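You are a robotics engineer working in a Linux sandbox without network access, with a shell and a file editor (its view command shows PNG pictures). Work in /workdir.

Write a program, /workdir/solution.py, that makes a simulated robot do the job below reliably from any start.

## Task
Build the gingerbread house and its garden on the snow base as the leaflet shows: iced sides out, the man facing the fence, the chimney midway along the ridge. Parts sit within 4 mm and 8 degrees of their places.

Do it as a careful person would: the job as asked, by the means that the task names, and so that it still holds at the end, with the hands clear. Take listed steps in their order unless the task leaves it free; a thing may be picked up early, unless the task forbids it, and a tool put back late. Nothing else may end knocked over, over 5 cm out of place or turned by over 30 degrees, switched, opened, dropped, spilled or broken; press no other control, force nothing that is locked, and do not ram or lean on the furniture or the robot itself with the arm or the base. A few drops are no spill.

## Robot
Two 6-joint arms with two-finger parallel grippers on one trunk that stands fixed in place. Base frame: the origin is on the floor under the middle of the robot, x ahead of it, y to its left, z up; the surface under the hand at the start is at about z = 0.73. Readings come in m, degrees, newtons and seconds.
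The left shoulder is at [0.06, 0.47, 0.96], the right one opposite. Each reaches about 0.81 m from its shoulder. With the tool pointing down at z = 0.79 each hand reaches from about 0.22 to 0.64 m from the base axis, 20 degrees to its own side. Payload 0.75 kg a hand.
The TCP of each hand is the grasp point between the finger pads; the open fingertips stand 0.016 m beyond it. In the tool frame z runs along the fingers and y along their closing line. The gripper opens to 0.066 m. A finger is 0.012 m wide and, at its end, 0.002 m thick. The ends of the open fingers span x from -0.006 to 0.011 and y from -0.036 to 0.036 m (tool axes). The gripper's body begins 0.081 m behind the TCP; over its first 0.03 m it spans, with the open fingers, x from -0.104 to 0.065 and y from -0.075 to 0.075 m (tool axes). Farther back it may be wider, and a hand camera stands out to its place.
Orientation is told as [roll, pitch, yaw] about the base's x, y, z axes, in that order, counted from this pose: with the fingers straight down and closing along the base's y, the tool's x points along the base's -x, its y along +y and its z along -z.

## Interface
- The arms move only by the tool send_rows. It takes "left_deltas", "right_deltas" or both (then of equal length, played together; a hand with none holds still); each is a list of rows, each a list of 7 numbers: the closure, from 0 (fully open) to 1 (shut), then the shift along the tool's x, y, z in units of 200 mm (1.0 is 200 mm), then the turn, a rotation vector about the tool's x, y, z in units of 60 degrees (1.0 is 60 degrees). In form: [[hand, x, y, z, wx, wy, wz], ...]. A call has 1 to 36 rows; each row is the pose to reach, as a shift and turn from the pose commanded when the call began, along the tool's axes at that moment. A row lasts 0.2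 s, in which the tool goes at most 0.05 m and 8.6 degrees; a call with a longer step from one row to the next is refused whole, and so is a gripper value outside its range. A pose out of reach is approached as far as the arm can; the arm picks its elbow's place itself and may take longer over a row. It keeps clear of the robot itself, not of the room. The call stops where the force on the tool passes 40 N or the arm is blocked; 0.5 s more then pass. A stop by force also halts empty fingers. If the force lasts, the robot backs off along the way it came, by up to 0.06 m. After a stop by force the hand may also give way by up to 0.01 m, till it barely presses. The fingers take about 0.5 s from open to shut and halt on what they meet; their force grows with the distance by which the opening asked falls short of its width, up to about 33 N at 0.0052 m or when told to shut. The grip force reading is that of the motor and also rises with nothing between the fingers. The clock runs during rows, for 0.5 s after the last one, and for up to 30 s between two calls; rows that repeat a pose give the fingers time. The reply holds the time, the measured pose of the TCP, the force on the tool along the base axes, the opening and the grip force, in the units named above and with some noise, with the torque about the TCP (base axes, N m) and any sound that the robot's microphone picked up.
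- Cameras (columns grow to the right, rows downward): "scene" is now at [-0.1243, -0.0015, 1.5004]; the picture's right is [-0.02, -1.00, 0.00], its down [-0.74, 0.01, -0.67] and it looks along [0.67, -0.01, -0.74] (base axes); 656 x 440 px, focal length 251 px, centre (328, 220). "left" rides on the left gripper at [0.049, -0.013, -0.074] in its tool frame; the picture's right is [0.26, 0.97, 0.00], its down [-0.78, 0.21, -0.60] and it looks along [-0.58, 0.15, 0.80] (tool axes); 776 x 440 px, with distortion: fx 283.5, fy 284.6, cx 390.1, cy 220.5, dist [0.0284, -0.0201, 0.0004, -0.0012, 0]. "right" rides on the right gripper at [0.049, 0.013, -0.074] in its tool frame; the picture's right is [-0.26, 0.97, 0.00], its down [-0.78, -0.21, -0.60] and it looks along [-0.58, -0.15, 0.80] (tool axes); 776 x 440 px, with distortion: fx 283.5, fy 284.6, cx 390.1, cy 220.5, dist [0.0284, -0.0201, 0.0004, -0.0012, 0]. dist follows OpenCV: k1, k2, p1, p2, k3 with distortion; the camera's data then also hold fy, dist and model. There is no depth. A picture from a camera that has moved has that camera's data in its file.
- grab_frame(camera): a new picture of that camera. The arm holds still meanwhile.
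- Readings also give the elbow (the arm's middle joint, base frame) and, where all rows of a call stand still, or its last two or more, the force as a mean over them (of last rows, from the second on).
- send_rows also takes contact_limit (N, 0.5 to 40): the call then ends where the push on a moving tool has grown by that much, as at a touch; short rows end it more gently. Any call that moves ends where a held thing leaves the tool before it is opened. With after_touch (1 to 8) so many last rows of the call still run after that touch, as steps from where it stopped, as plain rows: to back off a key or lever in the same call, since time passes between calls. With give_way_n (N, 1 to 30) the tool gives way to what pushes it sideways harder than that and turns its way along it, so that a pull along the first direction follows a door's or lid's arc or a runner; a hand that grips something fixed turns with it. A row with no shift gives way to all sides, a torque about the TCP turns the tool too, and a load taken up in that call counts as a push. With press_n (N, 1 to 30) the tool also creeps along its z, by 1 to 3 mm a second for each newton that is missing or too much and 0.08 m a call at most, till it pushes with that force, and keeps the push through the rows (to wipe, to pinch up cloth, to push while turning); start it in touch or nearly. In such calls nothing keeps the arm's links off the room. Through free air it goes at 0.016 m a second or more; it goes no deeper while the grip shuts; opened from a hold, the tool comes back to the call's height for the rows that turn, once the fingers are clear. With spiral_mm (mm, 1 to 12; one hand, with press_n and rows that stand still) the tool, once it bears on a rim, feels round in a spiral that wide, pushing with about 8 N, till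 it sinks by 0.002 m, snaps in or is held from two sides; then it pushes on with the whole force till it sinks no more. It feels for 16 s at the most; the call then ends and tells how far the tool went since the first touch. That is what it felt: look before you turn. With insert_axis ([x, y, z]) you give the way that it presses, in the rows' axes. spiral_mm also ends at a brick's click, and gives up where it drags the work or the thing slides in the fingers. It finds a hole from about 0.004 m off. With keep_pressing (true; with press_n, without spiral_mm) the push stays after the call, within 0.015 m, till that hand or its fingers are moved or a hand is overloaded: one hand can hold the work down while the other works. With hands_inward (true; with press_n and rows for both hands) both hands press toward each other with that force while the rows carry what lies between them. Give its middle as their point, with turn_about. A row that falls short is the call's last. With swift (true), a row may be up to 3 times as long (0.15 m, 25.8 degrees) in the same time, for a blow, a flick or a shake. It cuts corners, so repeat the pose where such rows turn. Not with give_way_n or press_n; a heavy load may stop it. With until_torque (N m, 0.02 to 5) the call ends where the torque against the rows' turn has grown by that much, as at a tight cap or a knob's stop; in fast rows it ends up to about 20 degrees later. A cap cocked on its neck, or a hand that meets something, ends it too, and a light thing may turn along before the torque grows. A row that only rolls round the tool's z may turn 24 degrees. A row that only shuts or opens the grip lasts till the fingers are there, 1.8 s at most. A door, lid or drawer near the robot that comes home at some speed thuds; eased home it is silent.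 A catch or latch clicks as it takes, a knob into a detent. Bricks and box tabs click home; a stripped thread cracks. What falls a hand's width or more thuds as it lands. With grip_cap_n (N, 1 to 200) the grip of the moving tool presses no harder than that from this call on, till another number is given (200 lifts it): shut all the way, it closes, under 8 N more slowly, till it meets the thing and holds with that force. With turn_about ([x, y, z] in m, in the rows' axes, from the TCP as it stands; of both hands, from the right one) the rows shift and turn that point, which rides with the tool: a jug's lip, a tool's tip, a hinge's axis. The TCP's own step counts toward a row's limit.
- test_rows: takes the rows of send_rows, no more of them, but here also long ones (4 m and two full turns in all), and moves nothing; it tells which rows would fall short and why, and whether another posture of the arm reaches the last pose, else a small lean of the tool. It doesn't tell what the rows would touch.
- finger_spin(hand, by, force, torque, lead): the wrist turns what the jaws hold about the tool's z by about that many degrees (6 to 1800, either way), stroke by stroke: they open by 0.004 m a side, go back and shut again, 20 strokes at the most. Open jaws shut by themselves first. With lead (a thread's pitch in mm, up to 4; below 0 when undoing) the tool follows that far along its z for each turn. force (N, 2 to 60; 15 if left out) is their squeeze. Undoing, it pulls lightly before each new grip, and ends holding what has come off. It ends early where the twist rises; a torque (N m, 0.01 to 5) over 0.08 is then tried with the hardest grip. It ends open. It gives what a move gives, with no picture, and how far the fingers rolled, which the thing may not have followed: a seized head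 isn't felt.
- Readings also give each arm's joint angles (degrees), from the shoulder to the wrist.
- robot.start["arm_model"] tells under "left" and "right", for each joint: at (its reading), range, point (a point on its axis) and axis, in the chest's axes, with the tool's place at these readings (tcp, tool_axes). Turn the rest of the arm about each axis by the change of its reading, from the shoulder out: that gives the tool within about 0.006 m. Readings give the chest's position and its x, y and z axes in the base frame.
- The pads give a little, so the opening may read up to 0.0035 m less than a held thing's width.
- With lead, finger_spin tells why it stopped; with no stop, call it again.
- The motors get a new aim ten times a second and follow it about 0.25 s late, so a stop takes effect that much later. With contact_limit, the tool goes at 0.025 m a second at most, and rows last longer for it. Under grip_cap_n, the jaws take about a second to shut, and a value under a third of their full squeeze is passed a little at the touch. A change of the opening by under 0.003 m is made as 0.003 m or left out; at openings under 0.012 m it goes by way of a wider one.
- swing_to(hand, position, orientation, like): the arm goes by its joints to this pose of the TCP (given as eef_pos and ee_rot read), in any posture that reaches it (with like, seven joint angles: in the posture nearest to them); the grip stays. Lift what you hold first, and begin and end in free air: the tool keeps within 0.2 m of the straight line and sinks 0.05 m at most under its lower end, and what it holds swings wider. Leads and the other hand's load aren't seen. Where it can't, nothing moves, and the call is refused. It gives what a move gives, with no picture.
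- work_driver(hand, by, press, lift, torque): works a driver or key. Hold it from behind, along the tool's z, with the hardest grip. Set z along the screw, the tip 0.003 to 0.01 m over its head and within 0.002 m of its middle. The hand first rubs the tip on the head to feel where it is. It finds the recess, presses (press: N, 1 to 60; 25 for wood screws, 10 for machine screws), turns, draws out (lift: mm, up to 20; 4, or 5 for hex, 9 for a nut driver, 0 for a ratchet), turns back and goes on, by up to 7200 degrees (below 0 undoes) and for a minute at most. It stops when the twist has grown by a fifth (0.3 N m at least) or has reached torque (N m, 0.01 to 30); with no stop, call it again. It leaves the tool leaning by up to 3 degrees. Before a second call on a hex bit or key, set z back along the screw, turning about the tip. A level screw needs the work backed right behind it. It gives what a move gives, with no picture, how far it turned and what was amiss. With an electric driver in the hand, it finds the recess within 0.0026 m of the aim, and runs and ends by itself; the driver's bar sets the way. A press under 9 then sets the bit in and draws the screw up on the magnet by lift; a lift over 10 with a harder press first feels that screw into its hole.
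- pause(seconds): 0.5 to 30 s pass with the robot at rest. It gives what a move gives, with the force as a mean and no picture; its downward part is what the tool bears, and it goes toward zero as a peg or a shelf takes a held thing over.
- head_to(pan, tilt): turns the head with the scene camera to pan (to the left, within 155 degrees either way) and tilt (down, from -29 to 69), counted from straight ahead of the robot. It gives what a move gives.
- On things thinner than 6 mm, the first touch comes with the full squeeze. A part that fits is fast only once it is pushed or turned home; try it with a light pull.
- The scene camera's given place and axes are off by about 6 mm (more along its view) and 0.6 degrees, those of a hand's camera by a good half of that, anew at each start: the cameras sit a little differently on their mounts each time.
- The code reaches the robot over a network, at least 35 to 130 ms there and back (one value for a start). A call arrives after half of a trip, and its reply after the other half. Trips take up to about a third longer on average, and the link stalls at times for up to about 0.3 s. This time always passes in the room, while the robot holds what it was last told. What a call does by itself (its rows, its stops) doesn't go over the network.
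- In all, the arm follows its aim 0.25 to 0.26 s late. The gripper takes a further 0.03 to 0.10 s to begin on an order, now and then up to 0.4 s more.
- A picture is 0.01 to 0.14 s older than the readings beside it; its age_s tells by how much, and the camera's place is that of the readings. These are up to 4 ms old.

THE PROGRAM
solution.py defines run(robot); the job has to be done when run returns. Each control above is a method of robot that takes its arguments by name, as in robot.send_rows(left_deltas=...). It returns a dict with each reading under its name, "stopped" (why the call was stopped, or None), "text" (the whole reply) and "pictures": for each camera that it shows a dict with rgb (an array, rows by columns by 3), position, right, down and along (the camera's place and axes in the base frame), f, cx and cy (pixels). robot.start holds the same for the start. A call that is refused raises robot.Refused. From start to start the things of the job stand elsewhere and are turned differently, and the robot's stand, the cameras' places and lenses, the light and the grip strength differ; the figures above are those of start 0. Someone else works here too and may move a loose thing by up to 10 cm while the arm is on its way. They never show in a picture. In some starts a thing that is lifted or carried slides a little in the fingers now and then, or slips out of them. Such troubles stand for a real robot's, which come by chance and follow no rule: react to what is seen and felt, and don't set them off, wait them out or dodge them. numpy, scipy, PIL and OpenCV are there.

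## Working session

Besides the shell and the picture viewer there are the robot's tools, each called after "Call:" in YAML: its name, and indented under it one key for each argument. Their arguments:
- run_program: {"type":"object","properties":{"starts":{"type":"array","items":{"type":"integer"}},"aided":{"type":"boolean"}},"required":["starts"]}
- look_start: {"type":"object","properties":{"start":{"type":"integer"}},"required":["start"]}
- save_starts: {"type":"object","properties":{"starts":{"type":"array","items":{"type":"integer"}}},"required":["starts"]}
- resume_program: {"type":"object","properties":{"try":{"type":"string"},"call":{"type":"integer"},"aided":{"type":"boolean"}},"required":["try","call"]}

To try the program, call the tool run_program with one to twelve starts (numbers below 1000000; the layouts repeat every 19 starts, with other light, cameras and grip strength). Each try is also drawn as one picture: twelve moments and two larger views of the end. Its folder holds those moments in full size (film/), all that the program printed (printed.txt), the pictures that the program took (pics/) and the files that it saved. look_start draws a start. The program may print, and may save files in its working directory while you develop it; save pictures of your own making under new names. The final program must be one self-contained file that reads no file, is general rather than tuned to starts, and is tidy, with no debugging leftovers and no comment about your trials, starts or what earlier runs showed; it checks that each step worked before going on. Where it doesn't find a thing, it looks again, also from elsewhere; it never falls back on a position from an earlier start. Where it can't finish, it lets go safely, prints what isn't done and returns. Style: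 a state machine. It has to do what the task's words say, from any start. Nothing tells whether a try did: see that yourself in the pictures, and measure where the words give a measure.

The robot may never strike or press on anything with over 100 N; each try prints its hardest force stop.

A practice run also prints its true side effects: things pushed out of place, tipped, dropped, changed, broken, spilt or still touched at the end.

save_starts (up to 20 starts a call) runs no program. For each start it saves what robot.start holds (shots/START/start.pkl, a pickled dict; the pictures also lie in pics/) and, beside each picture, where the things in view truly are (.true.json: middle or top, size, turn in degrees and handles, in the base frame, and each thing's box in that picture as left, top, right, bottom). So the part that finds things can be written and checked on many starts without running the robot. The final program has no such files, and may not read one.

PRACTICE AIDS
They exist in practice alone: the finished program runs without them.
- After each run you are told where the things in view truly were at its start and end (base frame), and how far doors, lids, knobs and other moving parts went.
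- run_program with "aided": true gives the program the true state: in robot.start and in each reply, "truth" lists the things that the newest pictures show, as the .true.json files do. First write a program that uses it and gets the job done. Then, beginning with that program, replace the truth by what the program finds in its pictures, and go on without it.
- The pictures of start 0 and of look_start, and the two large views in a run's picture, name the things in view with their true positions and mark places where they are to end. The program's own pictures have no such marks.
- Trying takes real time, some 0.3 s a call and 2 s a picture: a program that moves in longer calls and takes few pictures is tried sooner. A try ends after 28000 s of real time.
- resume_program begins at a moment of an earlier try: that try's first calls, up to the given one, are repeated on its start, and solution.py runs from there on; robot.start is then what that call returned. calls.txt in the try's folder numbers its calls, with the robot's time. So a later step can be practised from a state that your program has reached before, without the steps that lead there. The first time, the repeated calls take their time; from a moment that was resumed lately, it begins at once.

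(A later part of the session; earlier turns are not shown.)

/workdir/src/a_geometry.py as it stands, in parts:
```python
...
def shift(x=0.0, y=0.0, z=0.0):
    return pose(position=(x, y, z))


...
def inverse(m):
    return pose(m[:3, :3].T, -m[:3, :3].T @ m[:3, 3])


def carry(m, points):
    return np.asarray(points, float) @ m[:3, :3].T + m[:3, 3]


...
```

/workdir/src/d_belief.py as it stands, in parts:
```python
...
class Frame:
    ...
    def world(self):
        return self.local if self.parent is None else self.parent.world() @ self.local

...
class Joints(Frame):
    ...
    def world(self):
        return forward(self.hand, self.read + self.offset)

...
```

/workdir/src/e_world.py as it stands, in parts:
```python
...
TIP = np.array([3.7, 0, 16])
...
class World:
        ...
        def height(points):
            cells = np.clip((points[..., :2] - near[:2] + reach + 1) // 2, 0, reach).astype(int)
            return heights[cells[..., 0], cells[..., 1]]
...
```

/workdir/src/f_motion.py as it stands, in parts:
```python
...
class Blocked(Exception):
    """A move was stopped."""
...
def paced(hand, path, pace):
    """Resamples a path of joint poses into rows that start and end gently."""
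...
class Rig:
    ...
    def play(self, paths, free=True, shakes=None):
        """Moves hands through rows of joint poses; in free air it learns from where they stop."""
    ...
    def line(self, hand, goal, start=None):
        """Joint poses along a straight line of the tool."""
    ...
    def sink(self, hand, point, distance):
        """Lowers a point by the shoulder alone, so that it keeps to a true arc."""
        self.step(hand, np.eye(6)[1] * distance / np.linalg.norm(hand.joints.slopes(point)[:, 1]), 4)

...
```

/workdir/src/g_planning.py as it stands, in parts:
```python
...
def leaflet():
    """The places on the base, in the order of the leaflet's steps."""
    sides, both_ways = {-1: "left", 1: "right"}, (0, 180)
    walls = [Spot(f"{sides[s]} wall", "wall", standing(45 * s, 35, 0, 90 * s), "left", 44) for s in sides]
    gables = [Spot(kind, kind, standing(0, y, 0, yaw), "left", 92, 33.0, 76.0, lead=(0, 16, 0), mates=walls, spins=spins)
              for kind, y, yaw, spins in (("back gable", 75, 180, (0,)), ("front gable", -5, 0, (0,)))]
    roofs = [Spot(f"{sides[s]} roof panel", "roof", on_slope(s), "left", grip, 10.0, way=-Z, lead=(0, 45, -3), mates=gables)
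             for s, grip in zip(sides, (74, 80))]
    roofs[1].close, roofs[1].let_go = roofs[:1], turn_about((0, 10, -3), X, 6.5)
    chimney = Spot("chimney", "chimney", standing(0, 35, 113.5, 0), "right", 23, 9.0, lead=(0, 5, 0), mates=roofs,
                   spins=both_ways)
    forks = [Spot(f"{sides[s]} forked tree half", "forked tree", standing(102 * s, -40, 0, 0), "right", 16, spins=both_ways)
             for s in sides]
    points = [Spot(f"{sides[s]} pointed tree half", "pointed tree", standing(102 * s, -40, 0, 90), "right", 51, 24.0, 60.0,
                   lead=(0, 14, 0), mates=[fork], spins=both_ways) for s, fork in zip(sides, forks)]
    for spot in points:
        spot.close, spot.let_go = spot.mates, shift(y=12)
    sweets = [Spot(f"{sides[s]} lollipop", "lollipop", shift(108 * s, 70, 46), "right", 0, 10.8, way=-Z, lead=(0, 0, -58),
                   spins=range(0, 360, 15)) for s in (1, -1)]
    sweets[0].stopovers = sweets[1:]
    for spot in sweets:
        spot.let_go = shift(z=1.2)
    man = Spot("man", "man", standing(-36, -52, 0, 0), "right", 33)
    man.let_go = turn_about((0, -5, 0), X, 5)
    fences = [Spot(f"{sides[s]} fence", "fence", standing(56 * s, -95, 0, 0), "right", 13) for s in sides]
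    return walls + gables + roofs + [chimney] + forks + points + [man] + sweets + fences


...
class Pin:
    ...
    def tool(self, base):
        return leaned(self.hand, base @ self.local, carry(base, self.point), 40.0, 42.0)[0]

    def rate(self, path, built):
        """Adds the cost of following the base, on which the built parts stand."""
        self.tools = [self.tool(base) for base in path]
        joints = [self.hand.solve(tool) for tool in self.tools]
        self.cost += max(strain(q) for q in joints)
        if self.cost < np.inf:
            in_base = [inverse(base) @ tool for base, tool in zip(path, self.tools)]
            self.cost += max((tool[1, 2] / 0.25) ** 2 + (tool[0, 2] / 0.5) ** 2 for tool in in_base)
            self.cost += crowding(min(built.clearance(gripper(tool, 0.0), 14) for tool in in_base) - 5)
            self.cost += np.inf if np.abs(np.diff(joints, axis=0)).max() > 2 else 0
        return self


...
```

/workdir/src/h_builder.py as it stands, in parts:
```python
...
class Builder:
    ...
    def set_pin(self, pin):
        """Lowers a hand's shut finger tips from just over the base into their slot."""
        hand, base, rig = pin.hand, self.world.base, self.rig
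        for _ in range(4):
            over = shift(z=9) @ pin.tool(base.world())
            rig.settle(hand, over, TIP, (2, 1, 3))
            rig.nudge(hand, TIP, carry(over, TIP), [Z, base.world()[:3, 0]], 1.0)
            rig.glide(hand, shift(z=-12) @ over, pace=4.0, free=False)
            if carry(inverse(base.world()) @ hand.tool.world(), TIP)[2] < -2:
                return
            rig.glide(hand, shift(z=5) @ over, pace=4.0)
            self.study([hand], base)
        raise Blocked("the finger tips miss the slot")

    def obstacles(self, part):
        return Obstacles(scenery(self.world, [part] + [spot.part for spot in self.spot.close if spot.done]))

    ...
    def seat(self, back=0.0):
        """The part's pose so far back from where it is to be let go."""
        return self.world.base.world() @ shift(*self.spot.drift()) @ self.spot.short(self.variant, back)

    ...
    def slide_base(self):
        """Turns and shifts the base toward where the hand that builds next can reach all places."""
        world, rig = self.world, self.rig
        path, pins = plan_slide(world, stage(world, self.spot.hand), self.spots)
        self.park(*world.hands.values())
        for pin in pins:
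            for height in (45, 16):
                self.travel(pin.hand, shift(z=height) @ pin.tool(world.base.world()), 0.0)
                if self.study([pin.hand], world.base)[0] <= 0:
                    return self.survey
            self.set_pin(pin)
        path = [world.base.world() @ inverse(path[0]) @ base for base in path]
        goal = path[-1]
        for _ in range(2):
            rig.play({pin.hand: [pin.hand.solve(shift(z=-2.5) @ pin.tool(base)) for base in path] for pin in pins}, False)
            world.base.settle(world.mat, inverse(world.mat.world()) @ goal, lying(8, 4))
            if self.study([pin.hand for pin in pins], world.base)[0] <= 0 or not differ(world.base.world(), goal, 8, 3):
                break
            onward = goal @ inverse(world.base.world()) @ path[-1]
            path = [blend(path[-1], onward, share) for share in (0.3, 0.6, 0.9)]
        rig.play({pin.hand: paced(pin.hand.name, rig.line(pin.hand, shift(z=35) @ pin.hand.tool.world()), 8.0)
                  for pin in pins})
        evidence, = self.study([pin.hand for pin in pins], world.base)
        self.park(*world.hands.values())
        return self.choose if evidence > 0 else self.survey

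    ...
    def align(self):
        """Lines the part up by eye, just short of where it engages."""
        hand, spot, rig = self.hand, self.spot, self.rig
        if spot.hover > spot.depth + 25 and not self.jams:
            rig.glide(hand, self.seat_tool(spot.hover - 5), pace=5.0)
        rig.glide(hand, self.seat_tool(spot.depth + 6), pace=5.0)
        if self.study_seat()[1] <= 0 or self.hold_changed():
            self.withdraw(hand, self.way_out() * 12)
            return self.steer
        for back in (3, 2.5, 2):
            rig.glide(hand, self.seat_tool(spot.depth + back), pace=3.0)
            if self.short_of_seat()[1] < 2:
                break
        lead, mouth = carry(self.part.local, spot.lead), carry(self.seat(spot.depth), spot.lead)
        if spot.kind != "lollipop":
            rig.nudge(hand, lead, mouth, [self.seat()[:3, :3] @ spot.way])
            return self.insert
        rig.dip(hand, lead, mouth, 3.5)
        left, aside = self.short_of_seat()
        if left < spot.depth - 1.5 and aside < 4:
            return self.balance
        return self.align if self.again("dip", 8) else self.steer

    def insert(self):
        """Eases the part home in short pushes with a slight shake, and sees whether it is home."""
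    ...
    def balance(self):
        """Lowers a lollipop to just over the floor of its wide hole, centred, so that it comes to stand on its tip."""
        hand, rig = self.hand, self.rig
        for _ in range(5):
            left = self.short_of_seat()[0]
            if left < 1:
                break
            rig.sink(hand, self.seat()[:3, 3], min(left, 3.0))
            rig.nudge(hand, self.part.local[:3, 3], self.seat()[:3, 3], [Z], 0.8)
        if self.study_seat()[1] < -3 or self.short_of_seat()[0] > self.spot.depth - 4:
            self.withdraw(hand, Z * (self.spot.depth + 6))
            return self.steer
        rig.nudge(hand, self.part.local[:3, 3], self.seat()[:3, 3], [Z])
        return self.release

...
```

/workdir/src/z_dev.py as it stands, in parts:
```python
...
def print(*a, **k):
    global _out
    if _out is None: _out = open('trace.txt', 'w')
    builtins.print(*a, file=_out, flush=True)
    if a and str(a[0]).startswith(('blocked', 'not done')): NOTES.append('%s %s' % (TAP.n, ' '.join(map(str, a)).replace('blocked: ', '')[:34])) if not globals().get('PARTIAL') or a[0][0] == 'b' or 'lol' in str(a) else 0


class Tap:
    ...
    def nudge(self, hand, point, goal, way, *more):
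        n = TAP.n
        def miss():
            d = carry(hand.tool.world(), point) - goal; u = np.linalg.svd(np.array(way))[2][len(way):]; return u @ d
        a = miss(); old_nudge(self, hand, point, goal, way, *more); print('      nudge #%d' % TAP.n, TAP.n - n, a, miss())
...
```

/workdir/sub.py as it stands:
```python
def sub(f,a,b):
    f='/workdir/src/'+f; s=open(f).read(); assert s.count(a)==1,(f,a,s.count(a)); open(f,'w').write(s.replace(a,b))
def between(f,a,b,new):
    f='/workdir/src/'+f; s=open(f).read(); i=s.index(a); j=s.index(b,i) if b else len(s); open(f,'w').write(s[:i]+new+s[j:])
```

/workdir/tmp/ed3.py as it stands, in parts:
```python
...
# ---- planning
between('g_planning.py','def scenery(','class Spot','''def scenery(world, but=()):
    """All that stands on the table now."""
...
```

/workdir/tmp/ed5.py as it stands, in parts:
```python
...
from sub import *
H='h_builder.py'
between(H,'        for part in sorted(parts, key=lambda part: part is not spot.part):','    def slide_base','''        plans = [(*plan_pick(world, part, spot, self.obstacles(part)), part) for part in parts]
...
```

```bash
cd /workdir && for s in 104 113 109; do awk '/ALIGN \[chimney/{p=1} /RESULT chimney/{print; p=0} p' runs/045_start$s/trace.txt | grep -v " ok |" | cut -c1-150; echo; done; python3 show.py 045_start98 61,62,69,71 0.8 2 -
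```

```text
ALIGN [chimney] call 293 t=500 real=1095 cpu=68
      seat #297 [-0.2 12.2  0.3 -0.3  0.2 -0.1] [-4.5, -5.8, -1.1]
      nudge #297 0 [-0.2  0.3] [-0.2  0.3]
    held [-2.8  0.1 -2.8 -0.1 -0.3 -0.1] 30.3
INSERT [chimney] call 297 t=505 real=1107 cpu=69
      seat #297 [-0.2 12.2  0.3 -0.3  0.2 -0.1] [-4.5, -5.8, -1.1]
      seat #298 [ 1.4  4.1 -0.8  0.1 -0.1 -0.1] [5.7, 8.4, 0.9]
      seat #299 [-0.2  1.4 -1.3  0.4  0.  -0. ] [5.6, 7.0, 0.7]
      seat #300 [-0.4  1.1 -2.1  0.6  0.  -0. ] [-1.4, -1.2, 2.2]
      seat #302 [-0.   1.  -2.1  0.7  0.2  0. ] 
    held [-2.8  0.1 -2.8 -0.1 -0.3 -0.2] 30.3
RELEASE [chimney] call 302 t=512 real=1130 cpu=71
INSPECT [chimney] call 304 t=518 real=1145 cpu=71
    RESULT chimney True jams 1 [2.9 0.9] [0.5 2.8 0.8] true [-0.9  3.4  1.5  0.   0. ]

ALIGN [chimney] call 303 t=504 real=1047 cpu=67
      seat #307 [ 0.7 14.3 -0.6  0.3  0.  -0. ] [-1.1, -0.2, 0.8]
      nudge #312 5 [-0.   0.9] [ 0.  -0.5]
    held [-1.6  0.3  0.9 -0.4 -0.6 -0.1] 30.3
INSERT [chimney] call 312 t=514 real=1064 cpu=68
      seat #312 [-0.4 14.6  0.3  0.1 -0.  -0.5] [-1.8, -2.3, -1.8]
      seat #313 [ 1.   2.   0.8 -0.4 -0.1  0.2] [1.4, 1.6, 1.4]
      seat #314 [ 1.   1.1 -1.7  0.3 -0.1 -0.2] [5.0, 6.9, 1.7]
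      seat #315 [ 1.3  2.8  0.9  0.  -0.1  0.1] [-0.8, 0.3, -1.4]
      seat #317 [ 0.9  2.7  1.5  0.3 -0.  -0.1] 
    held [-1.6  0.2  1.  -0.4 -0.6 -0. ] 30.3
INSERT [chimney] call 317 t=520 real=1086 cpu=70
      seat #317 [ 0.9  2.7  1.5  0.3 -0.  -0.1] 
      seat #318 [ 0.9  1.3 -1.4  0.2 -0.   0.1] [-4.5, -5.3, 2.0]
      seat #319 [ 1.4  0.8 -2.6  0.4 -0.1  0.1] [-3.4, -5.6, 4.2]
      seat #321 [ 0.2  0.5 -1.1  0.3  0.1 -0.1] 
    held [-1.6  0.2  1.1 -0.3 -0.8 -0. ] 30.3
RELEASE [chimney] call 321 t=526 real=1108 cpu=72
INSPECT [chimney] call 323 t=532 real=1121 cpu=72
    RESULT chimney True jams 2 [1.8 0.8] [1.  1.3 0.7] true [ 0.5  2.5  1.5 -1.   0. ]

ALIGN [chimney] call 339 t=568 real=1248 cpu=81
      seat #343 [-0.4 11.7  0.9 -0.3 -0.2 -0.2] [-3.8, -6.0, -1.1]
      nudge #345 2 [-0.4 -0.9] [ 0.3 -0.3]
    held [ 0.9  0.   1.2  0.7 -0.5  0.3] 30.4
INSERT [chimney] call 345 t=575 real=1261 cpu=82
      seat #345 [-0.4 12.3 -0.1 -0.   0.2  0.1] [2.6, 4.4, 0.1]
      seat #346 [-0.1  4.8 -0.7  0.   0.1  0.1] [0.7, 1.4, 1.4]
      seat #347 [ 0.   0.8 -2.4  0.4  0.1  0.2] [1.9, 1.9, 4.7]
      seat #348 [-0.2  0.6 -2.5  0.5  0.2 -0. ] [2.8, 2.2, -0.1]
      seat #350 [-0.5  0.8 -1.2  0.5  0.2 -0. ] 
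    held [ 0.8  0.   1.3  0.6 -0.7  0.3] 30.4
RELEASE [chimney] call 350 t=580 real=1276 cpu=84
INSPECT [chimney] call 352 t=585 real=1287 cpu=84
    RESULT chimney True jams 1 [1.9 0.9] [-0.6  1.6  0.8] true [-0.9  1.9  1.5  0.   0. ]
```

View /workdir/tmp/m.png

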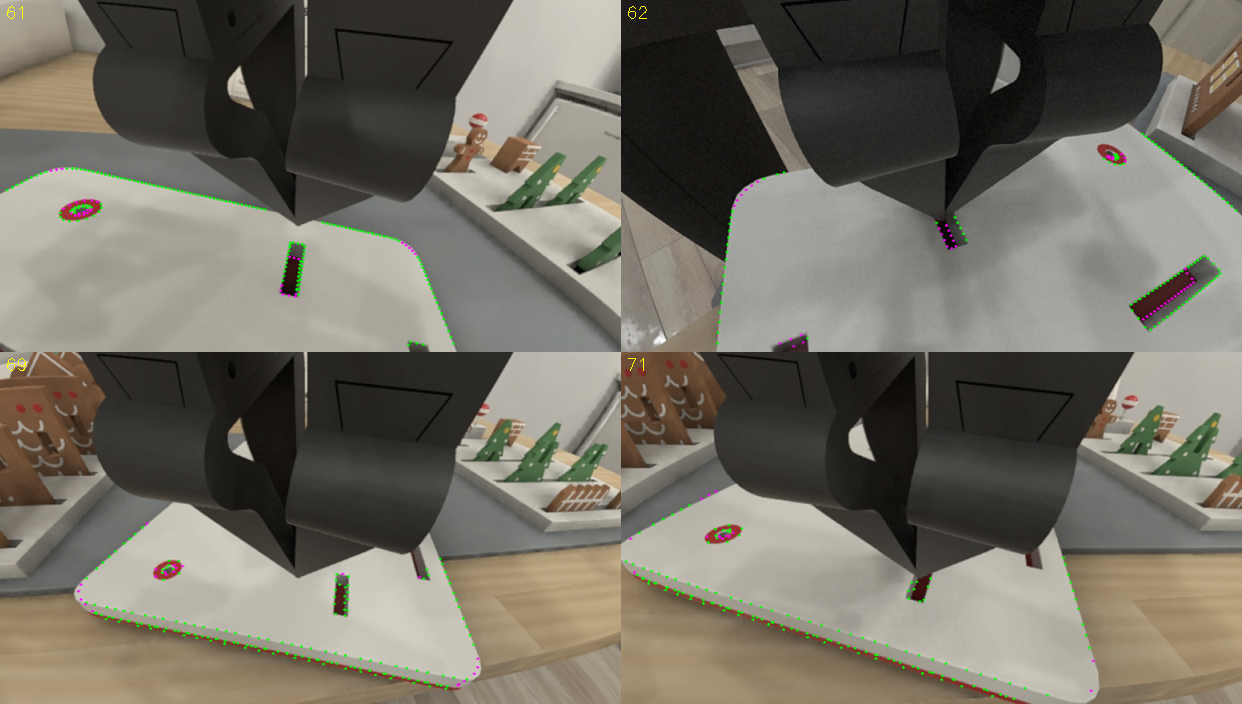

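```bash
cd /workdir && python3 - <<'EOF'
import pickle,numpy as np
np.set_printoptions(precision=3,suppress=True,linewidth=200)
L=pickle.load(open('runs/045_start98/log.pkl','rb'))
for n in (53,54,57,60,63,64,65,66):
    name,kw,r=L['calls'][n-1]
    print(n,name,{k:len(v) for k,v in kw.items() if 'deltas' in k})
    for h in ('left','right'): print('   ',h,r[h+'_eef_pos'],r[h+'_ee_rot'],r[h+'_contact_force'],r[h+'_joint angles'])
    b=[t for t in r.get('truth',[]) if 'base' in t['name']]
    if b: print('    base',b[0]['centre'],b[0]['yaw'],b[0]['tilt'])
for n in (55,58,61,62,69):
    r=L['calls'][n-1][2]; b=[t for t in r.get('truth',[]) if 'base' in t['name']]
    if b: print(n,'    base',b[0]['centre'],b[0]['yaw'],b[0]['tilt'])
EOF
```

```text
53 send_rows {'right_deltas': 6}
    left [0.5654, 0.114, 0.7585] [-8.9, -4.2, 38.1] [1.5, -0.3, 2.4] [35.6, 64.2, 0.0, 41.7, -1.6, 64.5, 74.0]
    right [0.386, -0.0228, 0.7634] [-0.8, -0.6, -143.8] [-0.5, 1.7, 3.1] [53.6, 54.9, 0.0, 58.7, 1.0, 66.6, -163.1]
    base [0.452, 0.075, 0.746] 35.0 0
54 send_rows {'left_deltas': 17, 'right_deltas': 17}
    left [0.5415, 0.0255, 0.7576] [-5.5, -20.1, -22.0] [-4.5, 8.8, 5.8] [43.3, 65.3, 0.0, 41.5, -2.5, 52.5, 21.4]
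    right [0.3358, 0.0853, 0.764] [-10.7, 0.4, 156.4] [-0.3, -3.3, 6.3] [63.6, 63.0, 0.0, 43.1, 0.1, 63.2, -93.0]
    base [0.452, 0.089, 0.746] -20.0 0
57 send_rows {'left_deltas': 3, 'right_deltas': 3}
    left [0.5266, 0.0096, 0.7573] [-3.9, -20.7, -29.0] [1.8, 5.4, 6.6] [45.2, 65.2, 0.0, 41.9, -2.4, 52.0, 16.6]
    right [0.3305, 0.0911, 0.7645] [-11.3, -1.7, 149.0] [-2.7, -11.7, 4.6] [64.1, 63.3, 0.0, 42.5, 0.7, 62.9, -85.1]
    base [0.446, 0.082, 0.746] -26.0 0
60 send_rows {'left_deltas': 7, 'right_deltas': 7}
    left [0.5253, 0.0083, 0.791] [-4.1, -20.4, -28.7] [1.8, -1.1, -2.9] [45.3, 62.2, 0.0, 41.2, -2.1, 56.0, 16.6]
    right [0.326, 0.0815, 0.7656] [-8.0, -1.3, 149.9] [7.4, 14.6, -11.7] [64.0, 63.2, 0.0, 42.1, 0.8, 66.6, -86.1]
    base [0.442, 0.075, 0.746] -24.0 0
63 send_rows {'left_deltas': 25}
    left [0.2353, 0.5208, 1.0498] [0.9, 3.4, 3.5] [2.2, 0.3, 0.6] [-14.5, -31.6, 0.0, 121.1, -1.5, 93.7, -11.2]
    right [0.3257, 0.0823, 0.7687] [-8.2, -1.5, 148.9] [6.2, 13.9, -7.4] [64.1, 62.9, 0.0, 42.0, 0.8, 66.8, -85.1]
    base [0.442, 0.076, 0.746] -24.0 0
64 send_rows {'right_deltas': 27}
    left [0.235, 0.5208, 1.0497] [0.9, 3.5, 3.5] [0.0, 0.3, -0.9] [-14.6, -31.6, 0.0, 121.2, -1.5, 93.7, -11.2]
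    right [0.3359, 0.051, 0.7684] [-3.9, -2.6, 140.9] [-4.5, -10.0, 2.3] [61.5, 59.7, 0.0, 48.3, 1.9, 67.8, -80.1]
    base [0.451, 0.055, 0.746] -19.0 0
65 send_rows {'left_deltas': 8}
    left [0.2369, 0.521, 1.084] [0.8, 3.4, 3.6] [-0.8, -0.3, -2.0] [-14.6, -30.9, 0.0, 114.1, -1.4, 100.0, -11.3]
    right [0.3359, 0.0513, 0.7684] [-3.9, -2.5, 141.0] [-3.9, -9.0, 1.4] [61.5, 59.7, 0.0, 48.2, 1.8, 67.8, -80.1]
    base [0.451, 0.055, 0.746] -19.0 0
66 send_rows {'right_deltas': 8}
    left [0.237, 0.521, 1.0843] [0.8, 3.4, 3.6] [-1.4, -0.3, -2.3] [-14.6, -30.8, 0.0, 114.0, -1.4, 100.0, -11.3]
    right [0.3328, 0.0522, 0.7973] [-3.9, -2.7, 141.3] [1.9, 3.7, -1.7] [61.8, 57.0, 0.0, 47.9, 2.0, 70.8, -80.1]
    base [0.451, 0.055, 0.746] -19.0 0
55     base [0.452, 0.089, 0.746] -20.0 0
58     base [0.446, 0.082, 0.746] -26.0 0
61     base [0.442, 0.075, 0.746] -24.0 0
62     base [0.442, 0.075, 0.746] -24.0 0
69     base [0.451, 0.055, 0.746] -19.0 0
```

```bash
cd /workdir && cat > tmp/e.py <<'EOF'
import sys; sys.path.insert(0, '/workdir')
from sub import sub, between
sub('g_planning.py', '''    def rate(self, path, built):''', '''    def height(self, base):
        """How far the finger tips are over the base's top."""
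        return carry(inverse(base.world()) @ self.hand.tool.world(), TIP)[2]

    def rate(self, path, built):''')
sub('h_builder.py', '''            if carry(inverse(base.world()) @ hand.tool.world(), TIP)[2] < -2:
''', '''            if pin.height(base) < -2:
''')
sub('h_builder.py', '''    def obstacles(self, part):''', '''    def pull_pins(self, pins):
        """Lifts the finger tips out of their slots; where they stick, the shoulder alone pulls on."""
        rig, hands = self.rig, [pin.hand for pin in pins]
        rig.play({hand: paced(hand.name, rig.line(hand, shift(z=35) @ hand.tool.world()), 8.0) for hand in hands}, False)
        for pin in pins * 2:
            if pin.height(self.world.base) < 10:
                rig.sink(pin.hand, carry(pin.hand.tool.world(), TIP), -25)
        if min(pin.height(self.world.base) for pin in pins) < 10:
            raise Blocked("the finger tips stick in the slot")

    def obstacles(self, part):''')
sub('h_builder.py', '''        rig.play({pin.hand: paced(pin.hand.name, rig.line(pin.hand, shift(z=35) @ pin.hand.tool.world()), 8.0)
                  for pin in pins})
''', '''        self.pull_pins(pins)
''')
sub('h_builder.py', '''            rig.nudge(hand, lead, mouth, [self.seat()[:3, :3] @ spot.way])
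            return self.insert
''', '''            rig.nudge(hand, lead, mouth, [self.seat()[:3, :3] @ spot.way])
            return self.balance if spot.kind == "chimney" else self.insert
''')
sub('h_builder.py', '''"""Lowers a lollipop to just over the floor of its wide hole, centred, so that it comes to stand on its tip."""''',
 '''"""Lowers a part that nothing guides (chimney, lollipop) to just over its seat, and keeps it centred."""''')
sub('g_planning.py', '''                   spins=both_ways)
    forks =''', '''                   spins=both_ways)
    chimney.let_go = shift(y=2)
    forks =''')
EOF
python3 tmp/e.py; cat src/a_geometry.py; sed -n 1,192p src/b_shapes.py
```

```text
"""Builds the gingerbread house and its garden on the snow base.

Lengths are in millimetres and poses are 4x4 matrices. A twist is a shift followed by a
rotation vector, in the axes of the frame that it moves.
"""
from collections import Counter
from contextlib import suppress
from itertools import product
from types import SimpleNamespace

import cv2
import numpy as np
from scipy.spatial import ConvexHull
from scipy.spatial.transform import Rotation

# ---------------------------------------------------------------- geometry

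X, Y, Z = np.eye(3)
HANDS = ("left", "right")


def pose(rotation=np.eye(3), position=(0, 0, 0)):
    m = np.eye(4)
    m[:3, :3], m[:3, 3] = rotation, position
    return m


def shift(x=0.0, y=0.0, z=0.0):
    return pose(position=(x, y, z))


def spin(vector):
    return cv2.Rodrigues(np.array(vector, float))[0]


def turn(axis, degrees):
    return pose(spin(np.radians(degrees) * np.asarray(axis, float)))


def turn_about(point, axis, degrees):
    return shift(*point) @ turn(axis, degrees) @ shift(*-np.asarray(point, float))


def inverse(m):
    return pose(m[:3, :3].T, -m[:3, :3].T @ m[:3, 3])


def carry(m, points):
    return np.asarray(points, float) @ m[:3, :3].T + m[:3, 3]


def from_twist(twist):
    return pose(spin(twist[3:]), twist[:3])


def to_twist(m):
    return np.r_[m[:3, 3], Rotation.from_matrix(m[:3, :3]).as_rotvec()]


def adjoint(m):
    out = np.kron(np.eye(2), m[:3, :3])
    out[:3, 3:] = np.cross(m[:3, 3], m[:3, :3].T).T
    return out


def blend(a, b, share):
    return a @ from_twist(share * to_twist(inverse(a) @ b))


def gap(a, b):
    """Distance and angle (degrees) between two poses."""
    twist = to_twist(inverse(a) @ b)
    return np.linalg.norm(twist[:3]), np.degrees(np.linalg.norm(twist[3:]))


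def heading(m):
    return np.degrees(np.arctan2(m[1, 0], m[0, 0]))


def wrap(degrees):
    return (degrees + 180) % 360 - 180


def unit(vectors):
    return vectors / np.maximum(np.linalg.norm(vectors, axis=-1, keepdims=True), 1e-9)


def spread(shifts, turns):
    """Covariance of a twist from standard deviations in millimetres and degrees."""
    return np.diag(np.r_[np.broadcast_to(shifts, 3), np.radians(np.broadcast_to(turns, 3))] ** 2)


def about(place, doubt):
    """A twist's covariance that is given about a point or in a frame, in the outer frame."""
    change = adjoint(shift(*place) if np.ndim(place) == 1 else place)
    return change @ doubt @ change.T


# ---------------------------------------------------------------- the arms' kinematics

SHOULDER = {"left": np.array([60.0, 470, 960]), "right": np.array([60.0, -470, 960])}
JOINT_SIGNS = {"left": np.array([-1, 1, 1, -1, 1, -1]), "right": np.ones(6)}
UPPER_ARM, FOREARM, WRIST_TO_TCP = np.array([59.55, 0, 300]), 300.0, 199.7
JOINT_LOW = np.radians([-120, -100, 22, -165, 14, -173])
JOINT_HIGH = np.radians([120, 68, 165, 165, 122, 173])
FINGERS_DOWN = np.diag([-1.0, 1, -1])
FULL_OPENING = 66.0


def chain(hand, q):
    """The tool's pose, and a point on and the direction of each joint's axis."""
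    frames = [spin(Z * q[0])]
    for axis, angle in zip((Y, Y, Z, Y, Z), q[1:]):
        frames.append(frames[-1] @ spin(axis * angle))
    elbow = SHOULDER[hand] + frames[1] @ UPPER_ARM
    wrist = elbow + frames[2][:, 2] * FOREARM
    points = np.array([SHOULDER[hand]] * 2 + [elbow] + [wrist] * 3)
    axes = np.array([frame[:, k] for frame, k in zip(frames, (2, 1, 1, 2, 1, 2))])
    return pose(frames[5], wrist + frames[5][:, 2] * WRIST_TO_TCP), points, axes


def forward(hand, q):
    return chain(hand, q)[0]


def joint_twists(hand, q):
    """The twist of the tool, in the room's axes, for a unit turn of each joint."""
    _, points, axes = chain(hand, q)
    return np.r_[np.cross(points, axes).T, axes.T]


def backward(hand, tool):
    """The joint angles for a pose of the tool, or None beyond the arm's length."""
    wrist = tool[:3, 3] - tool[:3, 2] * WRIST_TO_TCP - SHOULDER[hand]
    upper, kink = np.linalg.norm(UPPER_ARM), np.arctan2(UPPER_ARM[0], UPPER_ARM[2])
    cosine = (wrist @ wrist - upper ** 2 - FOREARM ** 2) / (2 * upper * FOREARM)
    if abs(cosine) > 1:
        return None
    bend, waist = np.arccos(cosine), np.arctan2(wrist[1], wrist[0])
    lift = (np.arctan2(np.hypot(*wrist[:2]), wrist[2]) - kink
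            - np.arctan2(FOREARM * np.sin(bend), upper + FOREARM * cosine))
    rest = (spin(Z * waist) @ spin(Y * (lift + bend + kink))).T @ tool[:3, :3]
    return np.array([waist, lift, bend + kink, np.arctan2(rest[1, 2], rest[0, 2]),
                     np.arccos(np.clip(rest[2, 2], -1, 1)), np.arctan2(rest[2, 1], -rest[2, 0])])


def joint_margin(q):
    """Degrees left to the nearest end of a joint's working range."""
    return -np.inf if q is None else np.degrees(min((q - JOINT_LOW).min(), (JOINT_HIGH - q).min()))


def camera_mount(hand):
    s = 1 if hand == "left" else -1
    axes = [[0.256 * s, -0.776, -0.5764], [0.9667, 0.2056 * s, 0.1527 * s], [0, -0.5963, 0.8028]]
    return pose(Rotation.from_matrix(axes).as_matrix(), (48.5, -12.8 * s, -73.9))


# ---------------------------------------------------------------- shapes

WOOD, MAT, WHITE, SHADE, SLOT, BROWN, GREEN, RED, PINK, YELLOW, STICK, BLACK = range(12)
PALETTE = np.array([(145, 120, 85), (85, 92, 100), (165, 165, 162), (115, 115, 113), (60, 58, 58),
                    (115, 68, 42), (48, 92, 46), (130, 25, 32), (150, 105, 122), (170, 130, 35),
                    (140, 140, 136), (28, 28, 28)], np.float32)


def rectangle(x, y, width, height):
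    return np.array([(-1, -1), (1, -1), (1, 1), (-1, 1)]) * (width / 2, height / 2) + (x, y)


def arc(x, y, radius, first, last, count=9):
    angles = np.radians(np.linspace(first, last, count))
    return np.c_[np.cos(angles), np.sin(angles)] * radius + (x, y)


def disc(x, y, radius, count=16):
    return arc(x, y, radius, 0, 360, count + 1)[:-1]


def stroke(line, width):
    line = np.array(line, float)
    side = unit(np.gradient(line, axis=0)) @ [[0, 1], [-1, 0]] * width / 2
    return np.r_[line + side, (line - side)[::-1]]


def mirrored(*pieces):
    """An outline from its right half, given from the bottom to the top."""
    half = np.vstack(pieces)
    return np.r_[half, (half * (-1, 1))[half[:, 0] > 1e-6][::-1]]


def along_ring(ring, step):
    """Evenly spaced points and tangents along a closed outline."""
    points, tangents = [], []
    for a, b in zip(ring, np.roll(ring, -1, axis=0)):
        count = max(1, round(np.linalg.norm(b - a) / step))
        points += [a + (b - a) * (k + 0.5) / count for k in range(count)]
        tangents += [(b - a) / count] * count
    return np.array(points), np.array(tangents)


def lifted(points, height):
    return np.c_[points, np.full(len(points), height)]


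class Slab:
    """An outline with holes, extruded along z, with coloured marks on its upper face."""

    def __init__(self, outline, low, high, colour, holes=(), marks=(), both_faces=False,
                 flank=None, step=2.0):
        rings = [np.array(ring, float) for ring in (outline, *holes)]
        self.low, self.high, self.grain = low, high, step / 8
        self.corners = np.vstack(rings)
        self.sides = np.vstack([np.roll(ring, -1, axis=0) - ring for ring in rings])
        self.flanks = np.full(len(self.corners), colour if flank is None else SLOT)
        self.flanks[:len(rings[0])] = colour if flank is None else flank
        self.box = np.array([[*self.corners.min(0), low], [*self.corners.max(0), high]])
        blank = np.full(self.cell(self.box[1, :2])[::-1] + 3, -1, np.int16)
        voids = [(-1, hole) for hole in holes]
        self.upper = self.painted(blank, [(colour, outline), *marks, *voids])
        self.lower = self.upper if both_faces else self.painted(blank, [(colour, outline), *voids])
        self.lines = []
        for ring in rings:
            self.add_line(ring, step, (low, high), False)
        for _, ring in marks:
            self.add_line(np.array(ring, float), step, (low, high)[not both_faces:], True)
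        before = np.vstack([ring - np.roll(ring, 1, axis=0) for ring in rings])
        self.joints = np.stack([before, self.sides])
        self.levels = np.linspace(low, high, 2 * max(2, round((high - low) / step)) + 1)[1::2]

    def cell(self, points):
        return np.rint((points - self.box[0, :2]) / self.grain).astype(int) + 1

    def painted(self, blank, shapes):
        paint = blank.copy()
        for colour, ring in shapes:
            cells = (np.array(ring) - self.box[0, :2]) / self.grain + 1
            cv2.fillPoly(paint, [np.rint(cells * 16).astype(np.int32)], int(colour), shift=4)
        return paint

    def add_line(self, ring, step, heights, is_mark):
        points, tangents = along_ring(ring, step)
        self.lines += [(lifted(points, h), lifted(tangents, 0), is_mark) for h in heights]

    def edges(self, eye):
        """Points and tangents of the edges that may show from the eye."""
        found = []
        for points, tangents, is_mark in self.lines:
            steep = np.abs(unit(eye - points)[:, 2]) > (0.3 if is_mark else -1)
            found.append((points[steep], tangents[steep]))
        sight = self.corners - eye[:2]
        facing = self.joints[..., 0] * sight[:, 1] - self.joints[..., 1] * sight[:, 0]
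        rims = self.corners[facing[0] * facing[1] < 0]
        rise = np.tile(Z * (self.high - self.low) / len(self.levels), (len(rims), 1))
        found += [(lifted(rims, level), rise) for level in self.levels]
        return [np.vstack(column) for column in zip(*found)]

    def colour_at(self, paint, points):
        cells = np.clip(self.cell(points), 0, np.array(paint.shape[::-1]) - 1)
        return paint[cells[:, 1], cells[:, 0]]

    def hit(self, eye, rays):
        """How far along each ray the slab is met (or infinity), and its colour there."""
        depth, colour = np.full(len(rays), np.inf), np.zeros(len(rays), int)
        ends = (self.box - eye)[:, None] / np.where(np.abs(rays) < 1e-9, 1e-9, rays)
        enter, leave = ends.min(0), ends.max(0)
        near = np.flatnonzero((enter.max(1) <= leave.min(1)) & (leave.min(1) > 0))
        if len(near):
            flat, first, last = rays[near, :2], enter[near, 2], leave[near, 2]
            face = self.colour_at(self.upper if eye[2] > self.low else self.lower,
                                  eye[:2] + flat * np.clip(first, -1e5, 1e5)[:, None])
            on_face = (face >= 0) & (first > 0)
            offset, sides = self.corners - eye[:2], self.sides
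            slant = flat[:, :1] * sides[:, 1] - flat[:, 1:] * sides[:, 0] + 1e-12
            reach = (offset[:, 0] * sides[:, 1] - offset[:, 1] * sides[:, 0]) / slant
            share = (offset[:, 0] * flat[:, 1:] - offset[:, 1] * flat[:, :1]) / slant
            reach[(share < 0) | (share > 1) | (reach < np.maximum(first, 0)[:, None])
                  | (reach > last[:, None])] = np.inf
            depth[near] = np.where(on_face, first, reach.min(1))
            colour[near] = np.where(on_face, face, self.flanks[reach.argmin(1)])
        return depth, colour

    def cloud(self, step):
        """Points along the rims."""
        rim = np.vstack([corner + side * share for corner, side in zip(self.corners, self.sides)
                         for share in np.arange(0, 1, step / np.linalg.norm(side))])
        return np.vstack([lifted(rim, self.low), lifted(rim, self.high)]
                         + [lifted(self.corners, level) for level in self.levels[1::3]])


class Ball:
    def __init__(self, radius, colour):
        self.radius, self.colour = radius, colour

    def edges(self, eye):
        toward, sine = unit(eye), self.radius / np.linalg.norm(eye)
        axes = np.linalg.svd(toward[None])[2][1:]
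        points, tangents = along_ring(disc(0, 0, self.radius * np.sqrt(1 - sine ** 2), 48), 9)
        return points @ axes + toward * self.radius * sine, tangents @ axes

    def hit(self, eye, rays):
        square = (rays ** 2).sum(1)
        middle = -(rays @ eye) / square
        half = middle ** 2 - (eye @ eye - self.radius ** 2) / square
        depth = np.where((half > 0) & (middle > 0), middle - np.sqrt(np.abs(half)), np.inf)
        return depth, np.full(len(rays), self.colour)

    def cloud(self, step):
        grid = np.mgrid[-2:3, -2:3, -2:3].reshape(3, -1).T
        return unit(grid[np.abs(grid).max(1) == 2]) * self.radius


class Hull:
    """A convex solid. Seen by a camera, it is a piece of a gripper."""

    def __init__(self, points):
        hull = ConvexHull(np.array(points, float))
        self.corners = hull.points[hull.vertices]
        self.planes = np.unique(hull.equations.round(4), axis=0)
        ends = hull.points[hull.simplices]
        along = [ends + share * (np.roll(ends, 1, axis=1) - ends) for share in (0, 0.25, 0.5, 0.75)]
        self.skin = hull.points if len(points) > 30 else np.unique(np.reshape(along, (-1, 3)).round(1), axis=0)

    def hit(self, eye, rays):
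        slope = rays @ self.planes[:, :3].T + 1e-12
        reach = -(self.planes[:, :3] @ eye + self.planes[:, 3]) / slope
        enter = np.where(slope < 0, reach, -np.inf).max(1)
        leave = np.where(slope > 0, reach, np.inf).min(1)
        return np.where((enter < leave) & (enter > 0), enter, np.inf), np.full(len(rays), BLACK)

    def distance(self, points):
        return (points @ self.planes[:, :3].T + self.planes[:, 3]).max(1)


def section(z, xs, ys):
    return [(x, y, z) for x in xs for y in ys]


def block(xs, ys, zs):
    return Hull(section(zs[0], xs, ys) + section(zs[1], xs, ys))


def finger(side):
    cuts = [section(z, xs, side * np.array(ys)) for z, xs, ys in (
        (16, (-1.5, 8.9), (0.1, 0.9)), (-25, (-15.5, 16.6), (3.5, 19.6)),
        (-42, (-27, 29), (4.9, 27)), (-58, (-27, 29), (6, 27)), (-80, (-20, 20), (8, 27)))]
    return [Hull(cuts[0] + cuts[1]), Hull(sum(cuts[1:], []))]


class FingerTip(Hull):
```

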